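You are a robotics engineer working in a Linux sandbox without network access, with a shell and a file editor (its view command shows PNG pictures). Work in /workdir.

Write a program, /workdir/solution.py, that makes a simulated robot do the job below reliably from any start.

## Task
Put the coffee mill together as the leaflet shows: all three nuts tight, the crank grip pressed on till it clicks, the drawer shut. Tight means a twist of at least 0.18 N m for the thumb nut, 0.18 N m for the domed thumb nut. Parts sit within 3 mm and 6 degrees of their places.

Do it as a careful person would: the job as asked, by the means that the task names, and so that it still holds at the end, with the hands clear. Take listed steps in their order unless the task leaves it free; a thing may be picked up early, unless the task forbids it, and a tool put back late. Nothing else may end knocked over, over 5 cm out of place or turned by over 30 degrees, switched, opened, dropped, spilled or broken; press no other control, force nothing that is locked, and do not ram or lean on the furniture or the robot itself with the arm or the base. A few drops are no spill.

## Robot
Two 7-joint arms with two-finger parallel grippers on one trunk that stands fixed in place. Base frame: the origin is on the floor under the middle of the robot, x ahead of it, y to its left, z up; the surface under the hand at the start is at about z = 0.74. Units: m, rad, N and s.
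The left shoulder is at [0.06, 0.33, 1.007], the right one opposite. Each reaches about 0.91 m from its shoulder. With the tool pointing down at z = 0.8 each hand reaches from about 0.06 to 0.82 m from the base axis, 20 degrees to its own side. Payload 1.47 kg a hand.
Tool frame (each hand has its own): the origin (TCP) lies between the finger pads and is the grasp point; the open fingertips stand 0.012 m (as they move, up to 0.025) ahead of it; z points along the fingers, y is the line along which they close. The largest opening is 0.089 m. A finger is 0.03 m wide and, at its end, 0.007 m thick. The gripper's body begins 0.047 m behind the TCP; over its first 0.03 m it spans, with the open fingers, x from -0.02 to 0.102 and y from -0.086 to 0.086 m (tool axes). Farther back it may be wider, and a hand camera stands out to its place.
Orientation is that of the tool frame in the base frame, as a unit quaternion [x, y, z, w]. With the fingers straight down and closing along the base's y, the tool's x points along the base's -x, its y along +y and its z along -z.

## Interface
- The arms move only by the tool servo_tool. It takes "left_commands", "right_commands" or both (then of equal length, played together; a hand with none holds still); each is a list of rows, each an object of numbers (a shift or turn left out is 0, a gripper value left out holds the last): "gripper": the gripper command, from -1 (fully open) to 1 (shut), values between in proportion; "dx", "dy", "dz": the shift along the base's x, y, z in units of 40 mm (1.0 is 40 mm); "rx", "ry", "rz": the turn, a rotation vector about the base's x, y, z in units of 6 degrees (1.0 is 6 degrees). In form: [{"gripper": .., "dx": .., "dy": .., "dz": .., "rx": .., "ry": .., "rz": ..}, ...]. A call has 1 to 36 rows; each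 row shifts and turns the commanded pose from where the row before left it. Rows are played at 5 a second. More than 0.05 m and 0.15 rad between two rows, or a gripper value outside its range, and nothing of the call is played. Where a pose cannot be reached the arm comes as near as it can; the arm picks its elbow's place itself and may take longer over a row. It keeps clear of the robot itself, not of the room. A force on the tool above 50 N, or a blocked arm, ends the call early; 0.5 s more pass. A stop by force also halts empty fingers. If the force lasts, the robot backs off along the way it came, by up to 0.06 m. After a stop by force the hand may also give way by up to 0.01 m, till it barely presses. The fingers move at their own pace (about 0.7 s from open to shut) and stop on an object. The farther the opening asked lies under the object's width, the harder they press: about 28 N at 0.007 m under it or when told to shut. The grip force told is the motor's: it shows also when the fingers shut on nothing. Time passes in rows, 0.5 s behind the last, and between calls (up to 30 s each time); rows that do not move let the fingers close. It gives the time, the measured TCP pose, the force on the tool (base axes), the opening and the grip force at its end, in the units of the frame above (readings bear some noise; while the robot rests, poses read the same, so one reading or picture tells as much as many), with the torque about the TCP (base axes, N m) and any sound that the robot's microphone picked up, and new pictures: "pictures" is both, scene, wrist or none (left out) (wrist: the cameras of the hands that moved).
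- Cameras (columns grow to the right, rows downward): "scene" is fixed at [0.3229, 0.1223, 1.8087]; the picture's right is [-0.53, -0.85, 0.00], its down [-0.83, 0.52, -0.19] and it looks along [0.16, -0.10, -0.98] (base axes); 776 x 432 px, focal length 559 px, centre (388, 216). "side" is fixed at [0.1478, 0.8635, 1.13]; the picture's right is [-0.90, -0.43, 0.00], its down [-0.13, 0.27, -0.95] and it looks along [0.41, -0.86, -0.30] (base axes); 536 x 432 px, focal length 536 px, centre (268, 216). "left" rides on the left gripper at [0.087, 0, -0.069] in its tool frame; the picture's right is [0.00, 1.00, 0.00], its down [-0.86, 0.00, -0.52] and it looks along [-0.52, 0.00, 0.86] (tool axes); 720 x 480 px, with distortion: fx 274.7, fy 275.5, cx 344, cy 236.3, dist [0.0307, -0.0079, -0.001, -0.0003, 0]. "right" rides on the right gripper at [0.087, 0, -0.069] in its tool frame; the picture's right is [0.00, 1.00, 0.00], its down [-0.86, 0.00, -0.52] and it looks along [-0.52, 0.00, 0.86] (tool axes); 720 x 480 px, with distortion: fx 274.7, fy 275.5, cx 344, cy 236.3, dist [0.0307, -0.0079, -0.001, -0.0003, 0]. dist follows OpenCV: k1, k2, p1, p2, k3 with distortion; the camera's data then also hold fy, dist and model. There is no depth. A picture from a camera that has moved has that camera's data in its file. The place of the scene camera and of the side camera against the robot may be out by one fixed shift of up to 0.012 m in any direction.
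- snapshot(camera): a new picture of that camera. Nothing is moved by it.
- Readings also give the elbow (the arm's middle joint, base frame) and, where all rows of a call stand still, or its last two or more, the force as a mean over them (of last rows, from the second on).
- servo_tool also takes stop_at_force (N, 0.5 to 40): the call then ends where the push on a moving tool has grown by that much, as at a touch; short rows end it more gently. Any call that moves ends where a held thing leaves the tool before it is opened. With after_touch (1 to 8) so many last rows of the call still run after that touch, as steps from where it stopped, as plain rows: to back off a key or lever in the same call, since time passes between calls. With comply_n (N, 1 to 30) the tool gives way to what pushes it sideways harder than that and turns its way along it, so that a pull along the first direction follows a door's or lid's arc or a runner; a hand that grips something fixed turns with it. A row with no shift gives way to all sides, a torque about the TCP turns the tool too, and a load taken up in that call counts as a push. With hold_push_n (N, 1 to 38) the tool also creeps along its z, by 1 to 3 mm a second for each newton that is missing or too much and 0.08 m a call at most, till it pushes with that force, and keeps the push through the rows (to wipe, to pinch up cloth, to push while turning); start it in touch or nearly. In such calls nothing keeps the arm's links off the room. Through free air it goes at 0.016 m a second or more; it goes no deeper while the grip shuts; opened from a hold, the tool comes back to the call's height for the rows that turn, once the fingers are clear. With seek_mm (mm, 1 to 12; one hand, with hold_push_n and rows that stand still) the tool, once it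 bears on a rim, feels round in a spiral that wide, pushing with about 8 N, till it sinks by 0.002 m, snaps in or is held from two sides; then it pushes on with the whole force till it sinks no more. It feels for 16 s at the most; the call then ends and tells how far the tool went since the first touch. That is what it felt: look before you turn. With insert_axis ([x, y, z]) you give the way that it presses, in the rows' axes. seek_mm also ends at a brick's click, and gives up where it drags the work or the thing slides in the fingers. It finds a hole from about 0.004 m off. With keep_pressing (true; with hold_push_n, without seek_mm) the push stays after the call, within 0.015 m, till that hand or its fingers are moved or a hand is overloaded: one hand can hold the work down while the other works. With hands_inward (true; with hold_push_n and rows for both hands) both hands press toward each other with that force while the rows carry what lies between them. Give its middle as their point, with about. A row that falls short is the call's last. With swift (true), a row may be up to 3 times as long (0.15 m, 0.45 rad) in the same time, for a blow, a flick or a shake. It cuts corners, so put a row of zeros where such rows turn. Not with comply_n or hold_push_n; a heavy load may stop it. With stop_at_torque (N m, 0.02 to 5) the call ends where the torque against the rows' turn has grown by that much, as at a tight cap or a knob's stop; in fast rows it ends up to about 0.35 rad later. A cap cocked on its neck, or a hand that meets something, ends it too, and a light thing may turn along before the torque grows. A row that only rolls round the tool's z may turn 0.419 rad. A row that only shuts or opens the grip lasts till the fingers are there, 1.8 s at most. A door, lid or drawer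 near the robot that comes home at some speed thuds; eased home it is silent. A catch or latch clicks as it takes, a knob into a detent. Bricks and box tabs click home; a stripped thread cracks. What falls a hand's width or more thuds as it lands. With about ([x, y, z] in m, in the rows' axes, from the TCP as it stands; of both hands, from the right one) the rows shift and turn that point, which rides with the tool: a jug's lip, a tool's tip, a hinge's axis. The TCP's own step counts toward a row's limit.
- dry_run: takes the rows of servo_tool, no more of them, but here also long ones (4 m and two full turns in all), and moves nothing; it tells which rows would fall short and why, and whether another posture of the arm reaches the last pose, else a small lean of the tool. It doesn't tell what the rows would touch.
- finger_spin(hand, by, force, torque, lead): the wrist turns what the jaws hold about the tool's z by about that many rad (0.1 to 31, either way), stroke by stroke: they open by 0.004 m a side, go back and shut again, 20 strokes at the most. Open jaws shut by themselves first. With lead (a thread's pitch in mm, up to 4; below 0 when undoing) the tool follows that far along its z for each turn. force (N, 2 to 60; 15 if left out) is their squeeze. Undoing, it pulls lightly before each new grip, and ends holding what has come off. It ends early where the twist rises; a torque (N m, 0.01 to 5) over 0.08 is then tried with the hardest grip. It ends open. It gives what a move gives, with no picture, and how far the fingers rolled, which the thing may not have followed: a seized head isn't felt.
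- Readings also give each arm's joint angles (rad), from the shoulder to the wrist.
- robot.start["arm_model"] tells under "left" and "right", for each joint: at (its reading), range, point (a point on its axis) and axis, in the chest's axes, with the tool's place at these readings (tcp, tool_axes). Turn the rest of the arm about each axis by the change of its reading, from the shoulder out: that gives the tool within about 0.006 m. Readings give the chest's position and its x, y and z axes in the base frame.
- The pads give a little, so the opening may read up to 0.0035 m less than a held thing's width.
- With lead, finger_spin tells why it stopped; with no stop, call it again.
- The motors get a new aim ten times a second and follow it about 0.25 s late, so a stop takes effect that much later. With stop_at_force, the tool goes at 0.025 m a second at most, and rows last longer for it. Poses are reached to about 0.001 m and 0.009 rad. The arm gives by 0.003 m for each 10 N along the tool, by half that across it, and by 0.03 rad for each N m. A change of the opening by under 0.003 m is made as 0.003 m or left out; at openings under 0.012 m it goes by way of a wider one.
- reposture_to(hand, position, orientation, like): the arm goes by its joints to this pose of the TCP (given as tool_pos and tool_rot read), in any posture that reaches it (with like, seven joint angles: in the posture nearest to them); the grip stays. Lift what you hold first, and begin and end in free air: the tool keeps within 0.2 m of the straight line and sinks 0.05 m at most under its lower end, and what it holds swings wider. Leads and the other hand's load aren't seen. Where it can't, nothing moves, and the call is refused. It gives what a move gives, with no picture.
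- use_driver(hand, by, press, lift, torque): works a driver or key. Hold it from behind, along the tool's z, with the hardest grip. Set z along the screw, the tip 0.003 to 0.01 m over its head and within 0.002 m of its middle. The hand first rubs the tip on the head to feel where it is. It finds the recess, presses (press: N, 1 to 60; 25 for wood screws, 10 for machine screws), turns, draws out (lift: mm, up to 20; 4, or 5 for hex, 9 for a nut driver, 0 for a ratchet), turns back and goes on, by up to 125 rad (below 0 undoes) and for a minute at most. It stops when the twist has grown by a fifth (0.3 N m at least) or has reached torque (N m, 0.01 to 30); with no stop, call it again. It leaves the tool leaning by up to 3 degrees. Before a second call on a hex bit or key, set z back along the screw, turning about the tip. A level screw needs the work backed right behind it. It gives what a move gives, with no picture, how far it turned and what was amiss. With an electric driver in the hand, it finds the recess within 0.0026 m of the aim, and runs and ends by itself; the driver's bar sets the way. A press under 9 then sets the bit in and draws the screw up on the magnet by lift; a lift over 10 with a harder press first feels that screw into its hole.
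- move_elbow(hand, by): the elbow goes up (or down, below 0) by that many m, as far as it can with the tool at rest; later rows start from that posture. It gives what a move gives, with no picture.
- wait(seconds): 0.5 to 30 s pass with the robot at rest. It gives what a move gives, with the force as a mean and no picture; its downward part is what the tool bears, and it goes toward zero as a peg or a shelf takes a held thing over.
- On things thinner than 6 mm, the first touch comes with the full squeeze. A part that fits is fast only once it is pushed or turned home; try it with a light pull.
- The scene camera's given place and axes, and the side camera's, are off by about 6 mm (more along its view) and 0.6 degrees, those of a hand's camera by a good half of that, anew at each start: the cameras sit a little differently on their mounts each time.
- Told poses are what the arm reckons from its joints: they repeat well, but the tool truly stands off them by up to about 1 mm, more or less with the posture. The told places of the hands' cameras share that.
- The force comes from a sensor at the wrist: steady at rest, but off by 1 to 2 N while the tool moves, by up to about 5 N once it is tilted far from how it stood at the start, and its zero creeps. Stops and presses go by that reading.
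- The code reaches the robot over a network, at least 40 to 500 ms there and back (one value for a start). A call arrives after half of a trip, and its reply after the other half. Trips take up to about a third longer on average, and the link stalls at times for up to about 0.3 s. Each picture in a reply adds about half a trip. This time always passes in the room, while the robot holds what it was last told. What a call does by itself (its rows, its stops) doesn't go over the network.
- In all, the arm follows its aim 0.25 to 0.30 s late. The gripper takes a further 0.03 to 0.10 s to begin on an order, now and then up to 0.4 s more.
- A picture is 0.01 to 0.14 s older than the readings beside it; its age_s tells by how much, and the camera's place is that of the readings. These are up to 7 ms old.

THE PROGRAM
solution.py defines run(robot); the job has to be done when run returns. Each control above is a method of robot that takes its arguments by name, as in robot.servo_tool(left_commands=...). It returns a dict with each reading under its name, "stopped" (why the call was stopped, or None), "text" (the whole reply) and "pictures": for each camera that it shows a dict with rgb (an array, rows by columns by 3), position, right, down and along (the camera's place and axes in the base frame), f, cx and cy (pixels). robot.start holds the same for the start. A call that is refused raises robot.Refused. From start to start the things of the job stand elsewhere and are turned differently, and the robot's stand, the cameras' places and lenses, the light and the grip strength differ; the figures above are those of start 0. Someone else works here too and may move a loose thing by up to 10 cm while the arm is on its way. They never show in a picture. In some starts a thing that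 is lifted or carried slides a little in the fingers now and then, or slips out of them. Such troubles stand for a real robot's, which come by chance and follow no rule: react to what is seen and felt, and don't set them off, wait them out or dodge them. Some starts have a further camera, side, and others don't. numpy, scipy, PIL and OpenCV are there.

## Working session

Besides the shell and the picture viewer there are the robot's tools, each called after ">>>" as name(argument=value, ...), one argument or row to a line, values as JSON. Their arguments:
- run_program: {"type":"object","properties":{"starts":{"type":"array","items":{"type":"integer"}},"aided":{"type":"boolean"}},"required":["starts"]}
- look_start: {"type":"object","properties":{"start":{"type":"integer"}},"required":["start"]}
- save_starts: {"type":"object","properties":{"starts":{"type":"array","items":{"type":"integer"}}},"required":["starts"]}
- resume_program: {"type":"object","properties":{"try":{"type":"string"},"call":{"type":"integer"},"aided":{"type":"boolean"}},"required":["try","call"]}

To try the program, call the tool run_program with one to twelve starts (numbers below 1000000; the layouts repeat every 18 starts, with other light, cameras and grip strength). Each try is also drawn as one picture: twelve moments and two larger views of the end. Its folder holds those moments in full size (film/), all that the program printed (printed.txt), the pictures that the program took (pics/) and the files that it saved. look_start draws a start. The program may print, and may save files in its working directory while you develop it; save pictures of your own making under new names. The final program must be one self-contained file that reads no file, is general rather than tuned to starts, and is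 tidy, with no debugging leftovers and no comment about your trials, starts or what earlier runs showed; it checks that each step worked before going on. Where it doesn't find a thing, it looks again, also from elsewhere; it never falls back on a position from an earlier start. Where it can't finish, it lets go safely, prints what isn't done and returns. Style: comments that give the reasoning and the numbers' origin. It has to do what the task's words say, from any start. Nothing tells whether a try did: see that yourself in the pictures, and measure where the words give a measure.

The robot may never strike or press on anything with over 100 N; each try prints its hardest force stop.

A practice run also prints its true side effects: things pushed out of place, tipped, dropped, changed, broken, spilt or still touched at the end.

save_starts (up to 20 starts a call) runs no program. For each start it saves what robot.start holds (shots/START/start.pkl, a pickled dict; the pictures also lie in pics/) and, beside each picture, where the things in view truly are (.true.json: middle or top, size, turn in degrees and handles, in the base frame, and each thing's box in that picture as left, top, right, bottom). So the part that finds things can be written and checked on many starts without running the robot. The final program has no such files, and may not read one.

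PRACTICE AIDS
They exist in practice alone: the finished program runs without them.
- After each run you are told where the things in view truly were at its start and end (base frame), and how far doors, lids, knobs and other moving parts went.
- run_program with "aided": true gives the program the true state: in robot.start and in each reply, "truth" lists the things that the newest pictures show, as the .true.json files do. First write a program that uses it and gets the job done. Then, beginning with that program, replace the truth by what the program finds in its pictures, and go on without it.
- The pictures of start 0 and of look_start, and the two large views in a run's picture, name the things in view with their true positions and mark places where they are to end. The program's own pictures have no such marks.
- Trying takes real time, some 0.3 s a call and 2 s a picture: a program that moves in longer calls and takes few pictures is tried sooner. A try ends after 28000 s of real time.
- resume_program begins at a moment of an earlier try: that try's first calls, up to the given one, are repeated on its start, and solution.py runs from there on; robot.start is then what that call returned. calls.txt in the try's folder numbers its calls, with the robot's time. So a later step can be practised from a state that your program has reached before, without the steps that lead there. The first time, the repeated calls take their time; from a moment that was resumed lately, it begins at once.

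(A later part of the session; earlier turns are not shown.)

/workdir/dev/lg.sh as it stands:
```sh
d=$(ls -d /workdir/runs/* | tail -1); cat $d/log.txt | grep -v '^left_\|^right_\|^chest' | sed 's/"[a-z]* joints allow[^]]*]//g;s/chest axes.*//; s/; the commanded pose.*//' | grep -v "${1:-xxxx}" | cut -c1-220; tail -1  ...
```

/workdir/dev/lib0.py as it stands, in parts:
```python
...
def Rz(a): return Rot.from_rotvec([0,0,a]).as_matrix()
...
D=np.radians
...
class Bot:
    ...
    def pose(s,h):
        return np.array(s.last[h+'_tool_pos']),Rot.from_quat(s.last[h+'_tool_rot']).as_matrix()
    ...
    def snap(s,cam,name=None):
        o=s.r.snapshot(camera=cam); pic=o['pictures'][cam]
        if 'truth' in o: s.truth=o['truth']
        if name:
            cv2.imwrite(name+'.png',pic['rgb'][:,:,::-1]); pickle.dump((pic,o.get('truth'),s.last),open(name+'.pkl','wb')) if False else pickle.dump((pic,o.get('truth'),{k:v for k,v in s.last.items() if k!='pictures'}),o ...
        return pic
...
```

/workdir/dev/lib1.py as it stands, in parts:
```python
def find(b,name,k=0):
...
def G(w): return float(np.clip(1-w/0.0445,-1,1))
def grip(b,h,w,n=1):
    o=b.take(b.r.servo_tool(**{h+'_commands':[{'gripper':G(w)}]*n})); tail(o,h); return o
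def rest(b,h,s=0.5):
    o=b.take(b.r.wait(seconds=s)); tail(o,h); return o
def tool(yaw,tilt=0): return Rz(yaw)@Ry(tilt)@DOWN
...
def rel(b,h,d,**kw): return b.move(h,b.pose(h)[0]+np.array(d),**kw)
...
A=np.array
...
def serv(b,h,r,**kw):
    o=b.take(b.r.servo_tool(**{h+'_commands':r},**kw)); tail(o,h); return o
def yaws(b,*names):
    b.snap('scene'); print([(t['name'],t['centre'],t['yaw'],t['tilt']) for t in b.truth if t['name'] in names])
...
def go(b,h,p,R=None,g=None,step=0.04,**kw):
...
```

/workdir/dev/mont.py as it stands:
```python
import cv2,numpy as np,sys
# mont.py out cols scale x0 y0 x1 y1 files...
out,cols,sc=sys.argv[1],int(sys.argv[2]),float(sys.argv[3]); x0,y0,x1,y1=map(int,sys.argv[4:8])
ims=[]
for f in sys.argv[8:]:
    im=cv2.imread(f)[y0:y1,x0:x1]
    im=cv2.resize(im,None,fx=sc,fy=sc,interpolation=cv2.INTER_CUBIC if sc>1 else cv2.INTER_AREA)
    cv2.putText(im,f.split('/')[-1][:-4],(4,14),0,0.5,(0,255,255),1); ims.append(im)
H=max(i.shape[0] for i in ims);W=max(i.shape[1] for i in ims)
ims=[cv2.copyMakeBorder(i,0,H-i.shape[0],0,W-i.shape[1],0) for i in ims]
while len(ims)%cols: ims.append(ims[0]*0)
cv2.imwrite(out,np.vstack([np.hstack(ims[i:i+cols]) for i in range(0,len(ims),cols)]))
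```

View /workdir/view/m.png

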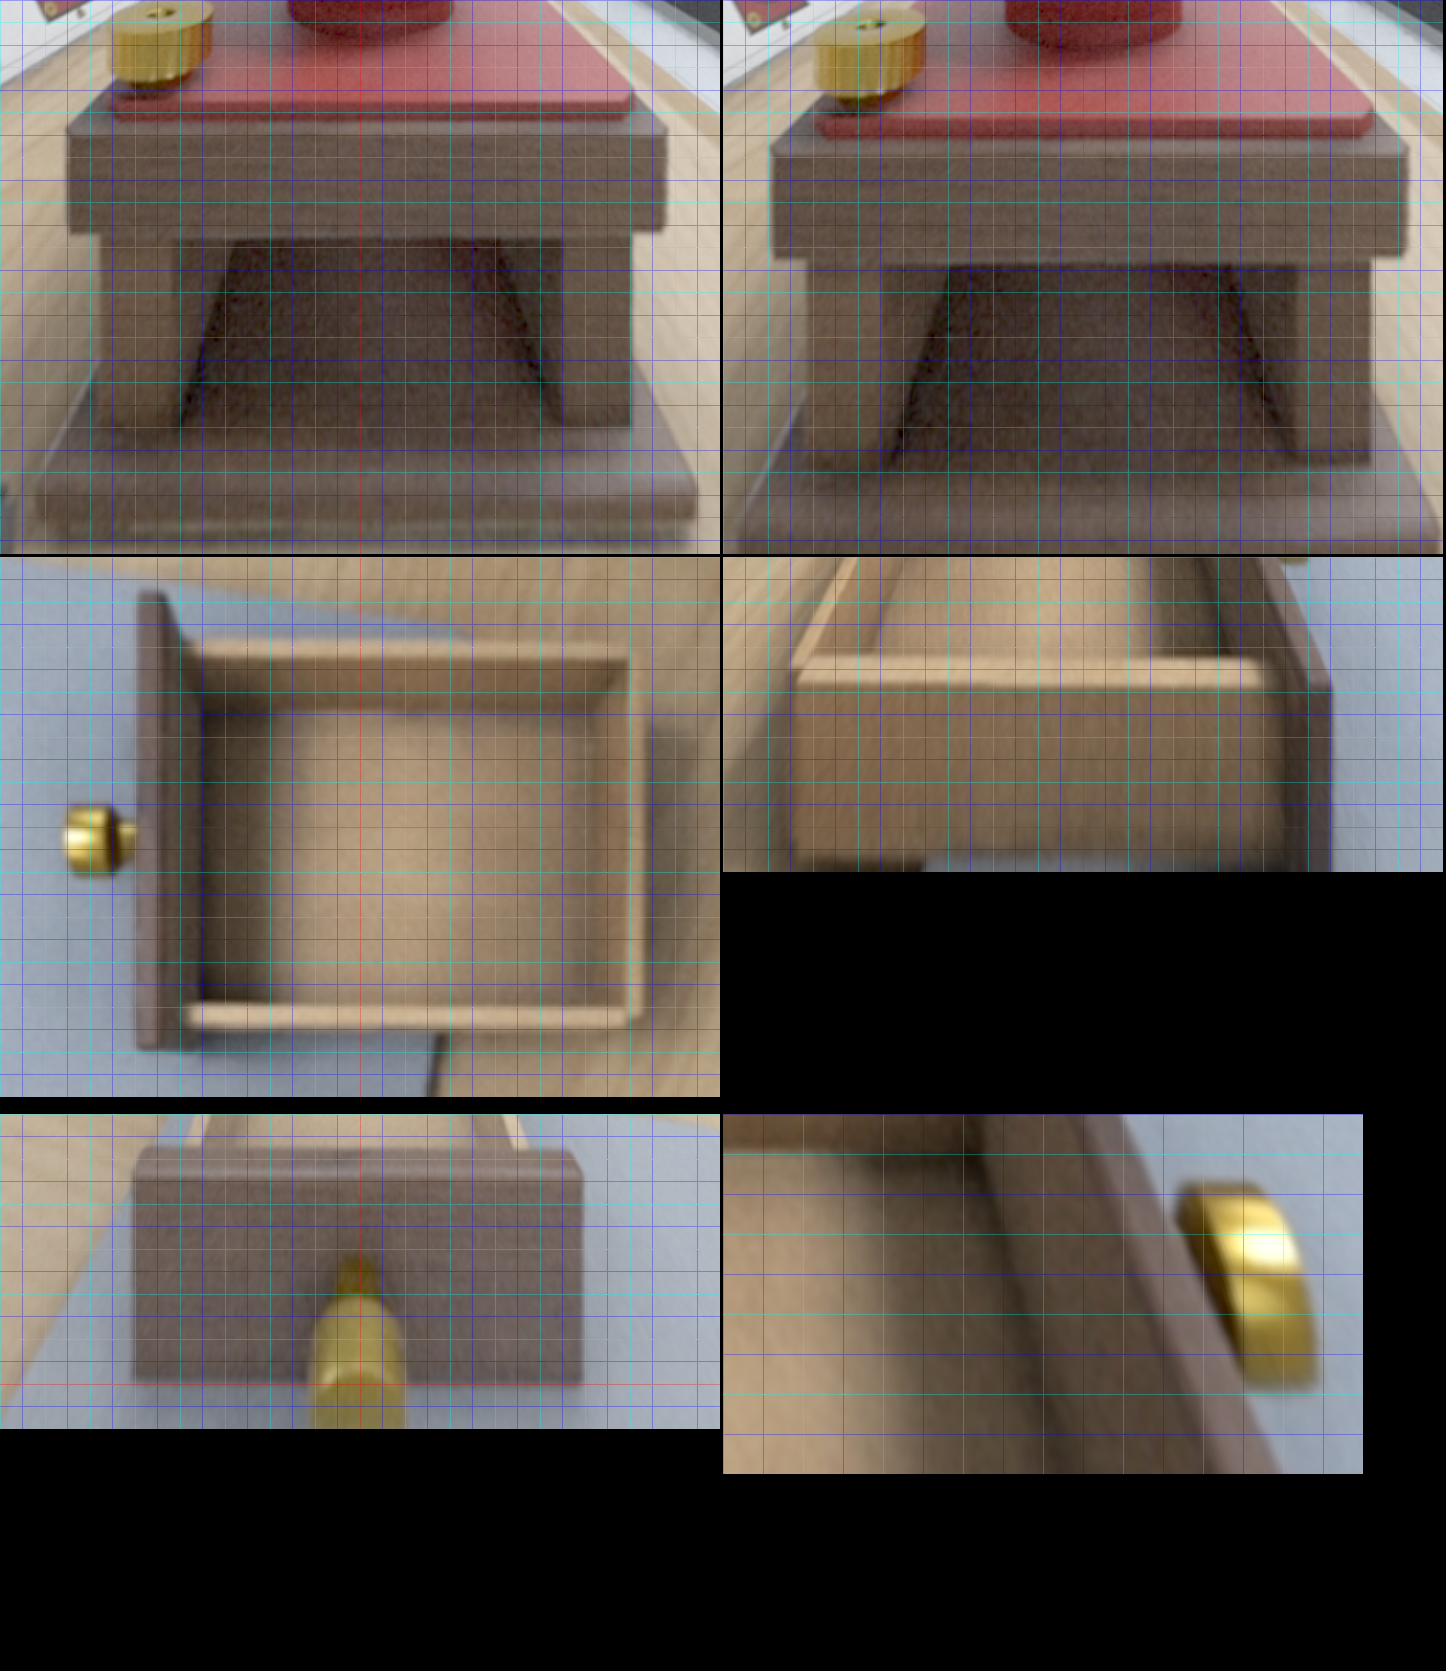

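View /workdir/view/a.png

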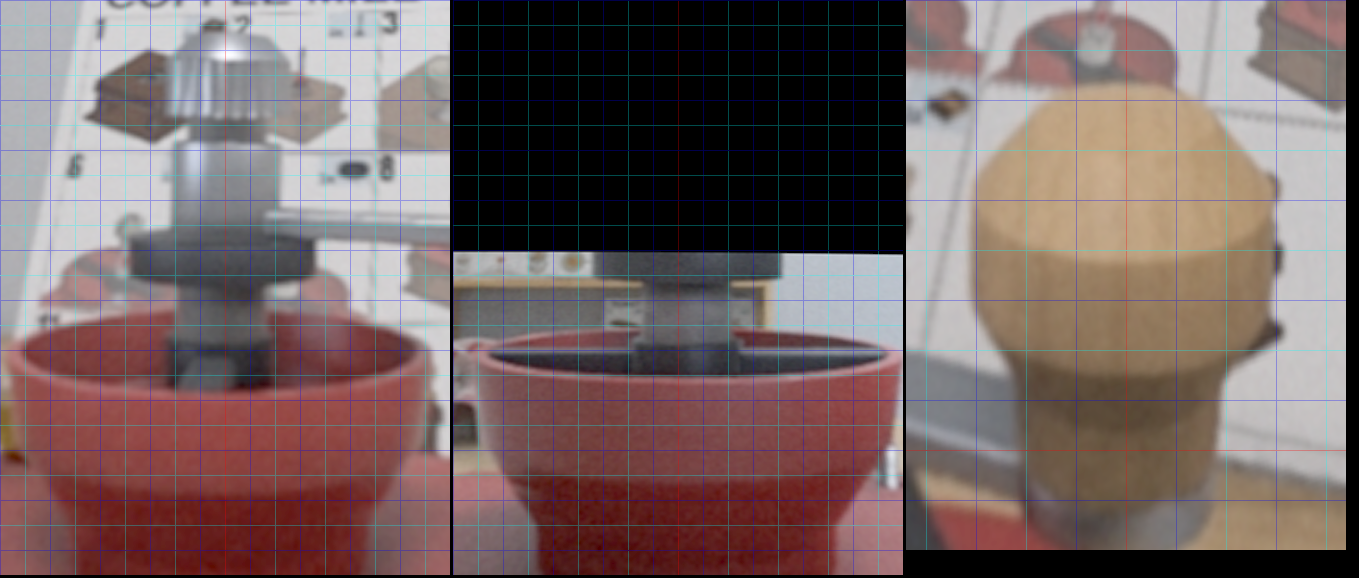

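```bash
cd /workdir/dev; cat > e2.py <<'E'
def run(robot):
    b=Bot(robot); h='left'
    c,a=find(b,'coffee mill body'); s,da=find(b,'grounds drawer')
    loc=A([-0.041,-0.024,0]); p=s+Rz(da)@loc; p[2]=0.92
    go(b,h,p,tool(da+D(90)),g=G(0.024)); p[2]=0.83; go(b,h,p); b.snap(h,'s0'); p[2]=0.797; go(b,h,p,stop_at_force=4); grip(b,h,0); b.snap(h,'s1')
    z0=b.pose(h)[0][2]
    p[2]=0.9; go(b,h,p); rest(b,h); yaws(b,'grounds drawer')
    def at(y,z): q=c+Rz(a)@(loc+A([0,y,0])); q[2]=z0-0.748+z; return q
    go(b,h,at(-0.16,0.87),tool(a+D(90))); go(b,h,at(-0.145,0.756)); b.snap(h,'s2'); yaws(b,'grounds drawer')
    go(b,h,at(-0.062,0.756),stop_at_force=4); b.snap(h,'s3');yaws(b,'grounds drawer','coffee mill body')
    rel(b,h,[0,0,-0.008],stop_at_force=2); yaws(b,'grounds drawer')
    grip(b,h,0.02); rel(b,h,[0,0,0.05]); yaws(b,'grounds drawer')
    def pt(y,z): q=c+Rz(a)@A([0,y,0]); q[2]=z; return q
    go(b,h,pt(-0.17,0.85),g=G(0.04)); go(b,h,pt(-0.17,0.795)); b.snap(h,'s4')
    go(b,h,pt(-0.10,0.795),stop_at_force=4); yaws(b,'grounds drawer','coffee mill body')
    for k in range(12):
        serv(b,h,[{'dy':-0.05}]); yaws(b,'grounds drawer','coffee mill body')
    go(b,h,pt(-0.15,0.795)); b.snap(h,'s5'); rel(b,h,[0,0,0.2])
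E
cat lib0.py lib1.py e2.py > ../solution.py
```

```text
(no output)
```

>>> resume_program(
  try="020_start3",
  call=418,
  aided=true,
)

```text
start 3: the program ran to its end; ended at 608 s after 55 calls; force stops 0; side effects: none; picture: runs/021_start3/film.png
truly, at the start (base frame, m): coffee mill body middle [0.604, 0.097, 0.791], turned 167.0 degrees; burr spindle middle [0.464, -0.033, 0.808], turned -80.0 degrees; ring burr middle [0.577, -0.044, 0.76], turned 65.0 degrees; red hopper middle [0.541, -0.295, 0.772], turned -96.0 degrees; white bush middle [0.5, 0.443, 0.754], turned 64.0 degrees; thrust washer middle [0.575, -0.168, 0.752], turned -96.0 degrees; crank middle [0.454, -0.279, 0.764], turned -96.0 degrees; grounds drawer middle [0.625, 0.41, 0.772], turned -70.0 degrees; thumb nut middle [0.507, 0.385, 0.756], turned -12.0 degrees; thumb nut middle [0.575, 0.282, 0.756], turned -13.0 degrees; domed thumb nut middle [0.508, -0.16, 0.759], turned -100.0 degrees; crank grip middle [0.446, -0.192, 0.765], turned -10.0 degrees; grey drying board middle [0.522, -0.203, 0.748], turned -96.0 degrees
truly, at the end (base frame, m): coffee mill body middle [0.532, 0.119, 0.791], turned 179.0 degrees; burr spindle middle [0.532, 0.118, 0.864], turned -168.0 degrees; ring burr middle [0.532, 0.119, 0.824], turned 64.0 degrees; red hopper middle [0.531, 0.118, 0.85], turned 179.0 degrees; white bush middle [0.531, 0.118, 0.88], turned 65.0 degrees; thrust washer middle [0.531, 0.118, 0.89], turned -98.0 degrees; crank middle [0.524, 0.076, 0.903], turned -100.0 degrees; grounds drawer middle [0.535, 0.255, 0.781], turned 178.0 degrees; thumb nut middle [0.585, 0.17, 0.839], turned -31.0 degrees; thumb nut middle [0.575, 0.281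, 0.756], turned -13.0 degrees; domed thumb nut middle [0.531, 0.117, 0.923], turned 162.0 degrees; crank grip middle [0.516, 0.033, 0.914], turned -14.0 degrees; grey drying board middle [0.566, 0.366, 0.744], turned -79.0 degrees; grey drying board middle [0.522, -0.203, 0.748], turned -96.0 degrees; coffee mill leaflet middle [0.842, 0.028, 0.873], turned -97.0 degrees; red napkin middle [0.708, -0.471, 0.761], its own corners [[0.713, -0.452, 0.741], [0.804, -0.495, 0.742], [0.772, -0.39, 0.741], [0.607, -0.434, 0.741]], 33% lying open
```

```bash
cd /workdir; sh dev/lg.sh | cut -c1-150;  d=$(ls -d runs/* | tail -1); python dev/mont.py view/m.png 3 0.5 0 0 720 480 $d/s?.png
```

```text
truth coffee mill body [0.532, 0.12, 0.791] 179.0 0 [0.74, 0.842]
truth grounds drawer [0.625, 0.41, 0.772] -70.0 0 [0.748, 0.796]
left to [0.5884 0.4403 0.92  ] err [ 0.5 -0.3 -0.3] [ 0.3 -0.3  0.1] F [0.0, -0.1, 0.1] []
left to [0.5884 0.4403 0.83  ] err [ 0.8 -0.2  1.1] [-0.1  0.1 -0. ] F [-0.1, 0.0, 0.0] []
left to [0.5884 0.4403 0.797 ] err [-0.4 -0.6  0.6] [-0.   0.1  0. ] F [-0.3, -0.1, 0.2] []
   > 573.3 None [0.5885, 0.4407, 0.7978] F [-0.4, 0.0, 0.5] T [0.05, -0.11, -0.01] w 0.0041 25.6 {}
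left to [0.5884 0.4403 0.9   ] err [-0.2 -0.6 -0.1] [0.1 0.1 0. ] F [0.2, -0.2, -0.6] []
   > 575.7 None [0.5881, 0.4395, 0.8996] F [0.0, -0.1, -0.9] T [0.03, 0.02, 0.0] w 0.0041 26.0 {}
[('grounds drawer', [0.625, 0.409, 0.874], -70.0, 0)]
left to [0.5762 0.3033 0.9198] err [0.8 1.6 1.4] [0.1 0.1 0. ] F [0.1, 0.1, -1.0] []
left to [0.5759 0.2883 0.8058] err [1.7 1.6 6.7] [ 0.2 -0.4 -0. ] F [-1.8, 2.2, 10.9] []
[('grounds drawer', [0.536, 0.268, 0.788], 179.0, 0)]
stopped stopped in row 1 (left hand): the force on the tool changed by as much as was asked
left to [0.5745 0.2053 0.8058] err [ 3. 83.  6.] [0.1 0.1 0. ] F [-0.2, 0.3, 0.8] []
[('coffee mill body', [0.532, 0.12, 0.791], 179.0, 0), ('grounds drawer', [0.536, 0.267, 0.788], 179.0, 1)]
stopped stopped in row 1 (left hand): the force on the tool changed by as much as was asked
left to [0.5775 0.2883 0.8038] err [ 0.1 -0.3  8. ] [ 0.2 -0.2  0.1] F [-0.4, -0.2, 0.8] T [0.0, -0.03, 0.0] w 0.0041 t 586.2
[('grounds drawer', [0.536, 0.267, 0.788], 179.0, 1)]
   > 587.2 None [0.5776, 0.2881, 0.8118] F [-0.1, -0.2, 0.0] T [0.04, -0.03, 0.0] w 0.02 0.0 {}
left to [0.5776 0.2881 0.8618] err [ 0.2  0.1 -0.5] [0. 0. 0.] F [-0.2, -0.2, -0.3] T [0.04, -0.05, 0.0] w 0.02 t 588.2
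[('grounds drawer', [0.533, 0.268, 0.782], 178.0, 13)]
left to [0.535 0.29  0.85 ] err [0.  0.1 0.4] [-0.  -0.2 -0. ] F [-0.1, -0.1, 0.0] []
left to [0.535 0.29  0.795] err [ 0.2 -1.1  0.4] [0.1 0.1 0. ] F [0.1, 0.0, -0.1] []
left to [0.5337 0.22   0.795 ] err [ 0.1  0.9 -0.5] [0. 0. 0.] F [-0.2, 0.1, -0.3] []
[('coffee mill body', [0.532, 0.12, 0.791], 179.0, 0), ('grounds drawer', [0.534, 0.267, 0.782], 178.0, 13)]
   > 594.5 None [0.5335, 0.2188, 0.7944] F [0.2, 0.6, -0.1] T [-0.05, -0.01, -0.01] w 0.04 0.1 {}
[('coffee mill body', [0.532, 0.12, 0.791], 179.0, 0), ('grounds drawer', [0.534, 0.266, 0.782], 178.0, 13)]
   > 595.4 None [0.5337, 0.2172, 0.7946] F [0.2, 0.2, -0.3] T [0.02, 0.0, 0.0] w 0.04 0.1 {}
[('coffee mill body', [0.532, 0.12, 0.791], 179.0, 0), ('grounds drawer', [0.534, 0.265, 0.782], 178.0, 13)]
   > 596.2 None [0.5334, 0.2149, 0.7944] F [0.0, 0.5, -0.1] T [-0.06, -0.01, 0.0] w 0.04 0.0 {}
[('coffee mill body', [0.532, 0.12, 0.791], 179.0, 0), ('grounds drawer', [0.534, 0.262, 0.781], 178.0, 12)]
   > 597.1 None [0.5335, 0.2134, 0.7944] F [0.1, 0.4, -0.2] T [-0.03, -0.02, 0.0] w 0.04 0.2 {}
[('coffee mill body', [0.532, 0.12, 0.791], 179.0, 0), ('grounds drawer', [0.534, 0.261, 0.781], 178.0, 13)]
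   > 598.0 None [0.5343, 0.2105, 0.7944] F [-0.1, 0.0, -0.3] T [0.0, -0.04, 0.0] w 0.04 0.0 {}
[('coffee mill body', [0.532, 0.12, 0.791], 179.0, 0), ('grounds drawer', [0.535, 0.257, 0.781], 178.0, 13)]
   > 598.8 None [0.5342, 0.2091, 0.7945] F [-0.2, 0.2, -0.1] T [0.01, -0.02, 0.0] w 0.04 0.1 {}
[('coffee mill body', [0.532, 0.12, 0.791], 179.0, 0), ('grounds drawer', [0.535, 0.256, 0.781], 178.0, 13)]
   > 599.7 None [0.5342, 0.2089, 0.7945] F [0.0, 3.4, 0.3] T [0.07, -0.03, -0.02] w 0.04 0.1 {}
[('coffee mill body', [0.532, 0.12, 0.791], 179.0, 0), ('grounds drawer', [0.535, 0.256, 0.781], 178.0, 13)]
   > 600.5 None [0.5342, 0.2069, 0.7945] F [0.1, 3.4, 0.2] T [0.02, 0.01, -0.02] w 0.04 0.1 {}
[('coffee mill body', [0.532, 0.12, 0.791], 179.0, 0), ('grounds drawer', [0.535, 0.252, 0.788], 176.0, 19)]
   > 601.4 None [0.5344, 0.205, 0.7943] F [-0.5, 3.8, 0.3] T [0.02, -0.03, -0.04] w 0.04 0.1 {}
[('coffee mill body', [0.532, 0.12, 0.791], 179.0, 0), ('grounds drawer', [0.535, 0.248, 0.794], 175.0, 24)]
   > 602.3 None [0.5344, 0.205, 0.7943] F [-0.4, 7.2, 1.0] T [-0.03, -0.04, -0.11] w 0.04 0.7 {}
[('coffee mill body', [0.532, 0.12, 0.791], 179.0, 0), ('grounds drawer', [0.535, 0.248, 0.794], 175.0, 24)]
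   > 603.1 None [0.5345, 0.205, 0.7943] F [-1.5, 9.4, 1.7] T [-0.08, -0.03, -0.16] w 0.04 0.5 {}
[('coffee mill body', [0.532, 0.12, 0.791], 179.0, 0), ('grounds drawer', [0.535, 0.248, 0.794], 175.0, 24)]
   > 604.0 None [0.5346, 0.2033, 0.7946] F [-0.8, 10.0, 0.3] T [-0.1, -0.07, -0.14] w 0.04 0.0 {}
[('coffee mill body', [0.532, 0.119, 0.791], 179.0, 0), ('grounds drawer', [0.535, 0.247, 0.794], 176.0, 23)]
left to [0.5346 0.27   0.795 ] err [-0.6 -6.9  0.1] [-0.2 -0.1 -0.3] F [-0.4, -0.2, -0.2] []
left to [0.534  0.2631 0.9951] err [-0.2  0.4 -0.9] [ 0.2 -0.   0.1] F [-0.1, 0.2, -0.2] T [-0.02, -0.04, 0.0] w 0.04 t 607.7
473 607.7 s servo_tool
```

View /workdir/view/m.png

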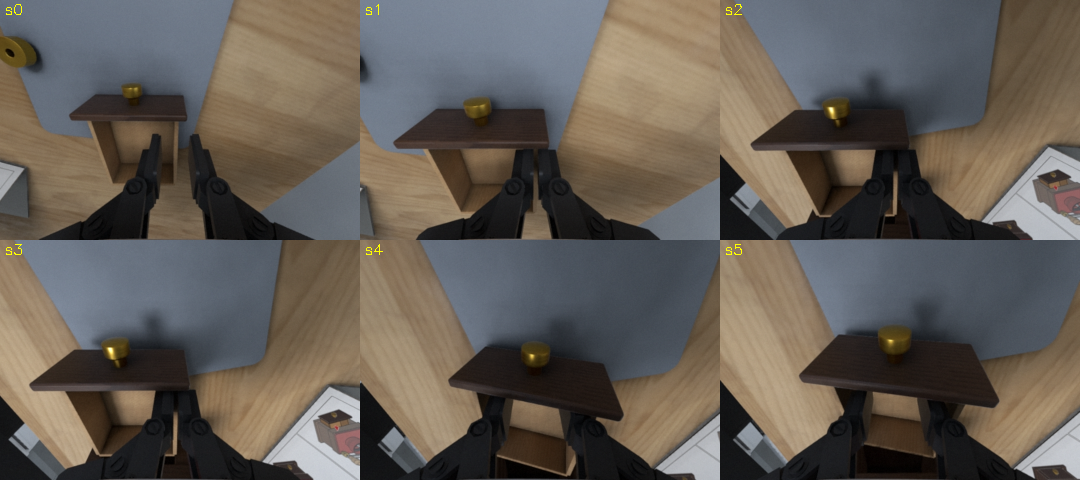

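```bash
cd /workdir; ls dev runs
```

```text
dev:
ba.py
ba2.py
ba3.py
cal_ref.pkl
cam.py
e1.py
e2.py
fing.py
fing2.py
lay.py
lg.sh
lib0.py
lib1.py
m0.py
m1.py
mont.py
rect.py
sheet.py
t1.py
t2.py
truth.py

runs:
002_start6
003_start8
004_start8
005_start3
006_start0
006_start1
006_start2
006_start4
007_start10
007_start11
007_start12
007_start13
007_start16
007_start17
007_start3
007_start5
007_start6
007_start7
007_start8
007_start9
008_start14
009_start3
010_start3
011_start3
012_start3
013_start3
014_start3
015_start3
016_start3
017_start3
018_start3
019_start3
020_start3
021_start3
```

```bash
cd /workdir; cat dev/lib0.py dev/lib1.py dev/cam.py
```

```text
import numpy as np, cv2, pickle, math
from scipy.spatial.transform import Rotation as Rot
DOWN=np.array([[-1.,0,0],[0,1,0],[0,0,-1]])
def Rz(a): return Rot.from_rotvec([0,0,a]).as_matrix()
def Ry(a): return Rot.from_rotvec([0,a,0]).as_matrix()
def Rx(a): return Rot.from_rotvec([a,0,0]).as_matrix()
D=np.radians
CAM=np.array([0.087,0,-0.069])
class Bot:
    def __init__(s,robot):
        s.r=robot; s.last=robot.start; s.n=0
        s.truth=robot.start.get('truth')
    def pose(s,h):
        return np.array(s.last[h+'_tool_pos']),Rot.from_quat(s.last[h+'_tool_rot']).as_matrix()
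    def take(s,o):
        for k,v in o.items(): s.last[k]=v
        return o
    def rows(s,h,p,R,g=None,step=0.04,turn=0.14,nmin=1):
        p0,R0=s.pose(h)
        d=np.array(p)-p0; w=Rot.from_matrix(R@R0.T).as_rotvec()
        n=max(nmin,int(np.ceil(np.linalg.norm(d)/step)),int(np.ceil(np.linalg.norm(w)/turn)))
        row=dict(zip(('dx','dy','dz'),map(float,d/n/0.04))); row.update(zip(('rx','ry','rz'),map(float,w/n/D(6))))
        if g is not None: row['gripper']=g
        return [dict(row) for _ in range(n)]
    def move(s,h,p,R=None,g=None,step=0.04,turn=0.14,nmin=1,**kw):
        if R is None: R=s.pose(h)[1]
        rows=s.rows(h,p,R,g,step,turn,nmin)
        while rows:
            o=s.take(s.r.servo_tool(**{h+'_commands':rows[:36]},**kw)); rows=rows[36:]
            if o['stopped']: print('stopped',o['stopped']); break
        q,Q=s.pose(h)
        print(h,'to',np.round(p,4),'err',np.round((q-p)*1000,1),np.round(np.degrees(Rot.from_matrix(Q@R.T).as_rotvec()),1),'F',o[h+'_wrist_force'],'T',o[h+'_ft_torque'],'w',o[h+'_gripper_width'],'t',o['t'])
        return o
    def snap(s,cam,name=None):
        o=s.r.snapshot(camera=cam); pic=o['pictures'][cam]
        if 'truth' in o: s.truth=o['truth']
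        if name:
            cv2.imwrite(name+'.png',pic['rgb'][:,:,::-1]); pickle.dump((pic,o.get('truth'),s.last),open(name+'.pkl','wb')) if False else pickle.dump((pic,o.get('truth'),{k:v for k,v in s.last.items() if k!='pictures'}),open(name+'.pkl','wb'))
        return pic
    def look(s,h,target,R,dist,name,off=0.0):
        along=R@np.array([-0.52,0,0.855]); down=R@np.array([-0.855,0,-0.52])
        c=np.array(target)-along*dist+down*off
        s.move(h,c-R@CAM,R)
        return s.snap(h,name)
def both(b,poses):
    rows={h:b.rows(h,*pr) for h,pr in poses.items()}; n=max(map(len,rows.values()))
    rows={h+'_commands':b.rows(h,*pr,nmin=n) for h,pr in poses.items()}
    return b.take(b.r.servo_tool(**rows))
def campose(c,yaw,tilt):
    R=Rz(D(yaw))@Ry(D(tilt))@DOWN
    return np.array(c)-R@CAM,R
def print(*a):
    with open('log.txt','a') as f: f.write(' '.join(map(str,a))+'\n')
def find(b,name,k=0):
    b.snap('scene')
    T=[t for t in b.truth if t['name']==name]
    if len(T)<=k:
        for h in('right','left'):
            b.snap(h); T=[t for t in b.truth if t['name']==name]
            if len(T)>k: break
    t=T[k]; print('truth',name,t['centre'],t.get('yaw'),t.get('tilt'),t['foot_top_z'])
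    return np.array(t['centre']),D(t.get('yaw',0))
def say(o): print('   >',o['text'].replace('\n',' | ')[:0], {k:v for k,v in o.items() if k not in('text','pictures','truth','arm_model') and 'joint' not in k and 'chest' not in k and 'elbow' not in k})
def tail(o,h):
    print('   >',o['t'],o['stopped'],o[h+'_tool_pos'],'F',o[h+'_wrist_force'],'T',o[h+'_ft_torque'],'w',o[h+'_gripper_width'],o[h+'_gripper_force'],{k:v for k,v in o.items() if k not in('text','pictures','truth','t','stopped') and not k.startswith(('left_','right_','chest'))})
def G(w): return float(np.clip(1-w/0.0445,-1,1))
def grip(b,h,w,n=1):
    o=b.take(b.r.servo_tool(**{h+'_commands':[{'gripper':G(w)}]*n})); tail(o,h); return o
def rest(b,h,s=0.5):
    o=b.take(b.r.wait(seconds=s)); tail(o,h); return o
def tool(yaw,tilt=0): return Rz(yaw)@Ry(tilt)@DOWN
def turnto(b,h,p,yaw,tilt=0,g=None):
    # yaw is unwrapped against the present one, by way of the arm's free side
    p0,R0=b.pose(h); y0=math.atan2(-R0[0,1],R0[1,1]); s=1 if h=='left' else -1
    def un(y): return s*((s*y+D(50))%(2*np.pi)-D(50))
    y0,y1=un(y0),un(yaw)
    if abs(y1-y0)>D(150): b.move(h,(p0+p)/2,tool((y0+y1)/2,tilt/2),g=g)
    return b.move(h,p,tool(y1,tilt),g=g)
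def rel(b,h,d,**kw): return b.move(h,b.pose(h)[0]+np.array(d),**kw)
def press(b,h,n,rows=5,**kw):
    o=b.take(b.r.servo_tool(**{h+'_commands':[{}]*rows},hold_push_n=n,**kw)); tail(o,h); return o
def pics(b,name,cams=('left','right')):
    for c in cams: b.snap(c,name+'_'+c)
A=np.array
def rows(n,ang,g=None,dz=0):
    r={'rz':ang/n/D(6),'dz':dz/n/0.04}
    if g is not None: r['gripper']=g
    return [dict(r) for _ in range(n)]
def serv(b,h,r,**kw):
    o=b.take(b.r.servo_tool(**{h+'_commands':r},**kw)); tail(o,h); return o
def yaws(b,*names):
    b.snap('scene'); print([(t['name'],t['centre'],t['yaw'],t['tilt']) for t in b.truth if t['name'] in names])
def split(h,p,R):
    z=R[:,2]; ax=np.cross([0,0,-1.],z); n=np.linalg.norm(ax)
    sw=ax/max(n,1e-9)*math.atan2(n,-z[2]); Q=Rot.from_rotvec(-sw).as_matrix()@R
    s=1 if h=='left' else -1; rad=math.atan2(p[1]-s*0.33,p[0]-0.06); y=math.atan2(-Q[0,1],Q[1,1])
    return sw,rad,s*(y-rad)
UN={}
def go(b,h,p,R=None,g=None,step=0.04,**kw):
    p0,R0=b.pose(h); R=R0 if R is None else R; s=1 if h=='left' else -1; p=A(p)
    sw0,r0,y0=split(h,p0,R0); sw1,r1,y1=split(h,p,R)
    j7=b.last[h+'_joint angles'][6]
    y0=(y0-j7)%(2*np.pi)+j7; y1=y0+(y1-y0+np.pi)%(2*np.pi)-np.pi
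    if abs(y1-y0)>D(30): y1%=2*np.pi
    y0=r0+s*y0; y1=r1+s*y1
    n=int(max(np.linalg.norm(p-p0)/step,(abs(y1-y0)+np.linalg.norm(sw1-sw0))/0.145))+1
    Rs=[Rot.from_rotvec(sw0+(sw1-sw0)*k/n).as_matrix()@tool(y0+(y1-y0)*k/n) for k in range(n+1)]
    rr=[]
    for k in range(n):
        r=dict(zip(('dx','dy','dz'),map(float,(p-p0)/n/0.04))); r.update(zip(('rx','ry','rz'),map(float,Rot.from_matrix(Rs[k+1]@Rs[k].T).as_rotvec()/D(6))))
        if g is not None: r['gripper']=g
        rr.append(r)
    while rr:
        o=b.take(b.r.servo_tool(**{h+'_commands':rr[:36]},**kw)); rr=rr[36:]
        if o['stopped']: print('stopped',o['stopped']); break
    q,Q=b.pose(h)
    print(h,'to',np.round(p,4),'err',np.round((q-p)*1000,1),np.round(np.degrees(Rot.from_matrix(Q@R.T).as_rotvec()),1),'F',o[h+'_wrist_force'],[(k,v) for k,v in o.items() if 'reach' in k or 'short' in k])
    return o
import numpy as np, cv2, pickle
from scipy.spatial.transform import Rotation as Rot
class View:
    def __init__(s,pic,fix=np.zeros(6)):
        s.pic=pic; s.rgb=pic['rgb']
        M=np.column_stack([pic['right'],pic['down'],pic['along']]); u,_,vt=np.linalg.svd(M); s.R0=u@vt; s.p0=np.array(pic['position'],float)
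        s.K=np.array([[pic['f'],0,pic['cx']],[0,pic.get('fy',pic['f']),pic['cy']],[0,0,1.]]); s.dist=np.array(pic.get('dist',np.zeros(5)),float)
        s.fix(fix)
    def fix(s,f):
        s.p=s.p0+s.R0@f[:3]; s.R=s.R0@Rot.from_rotvec(f[3:]).as_matrix()
    def proj(s,X):
        c=(np.asarray(X)-s.p)@s.R; x=c[...,0]/c[...,2]; y=c[...,1]/c[...,2]
        k1,k2,p1,p2,k3=s.dist; r2=x*x+y*y; d=1+r2*(k1+r2*(k2+r2*k3))
        return np.stack([s.K[0,0]*(x*d+2*p1*x*y+p2*(r2+2*x*x))+s.K[0,2], s.K[1,1]*(y*d+p1*(r2+2*y*y)+2*p2*x*y)+s.K[1,2]],-1)
    def norm(s,uv):
        n=cv2.undistortPoints(np.asarray(uv,float).reshape(-1,1,2),s.K,s.dist).reshape(-1,2); return np.c_[n,np.ones(len(n))]
    def rays(s,uv): return s.norm(uv)@s.R.T
    def plane(s,uv,z):
        r=s.rays(uv); return s.p+r*((z-s.p[2])/r[:,2])[:,None]
def load(f,fix=np.zeros(6)):
    pic,tr,last=pickle.load(open(f,'rb')); v=View(pic,fix); v.truth=tr; v.last=last; return v
```

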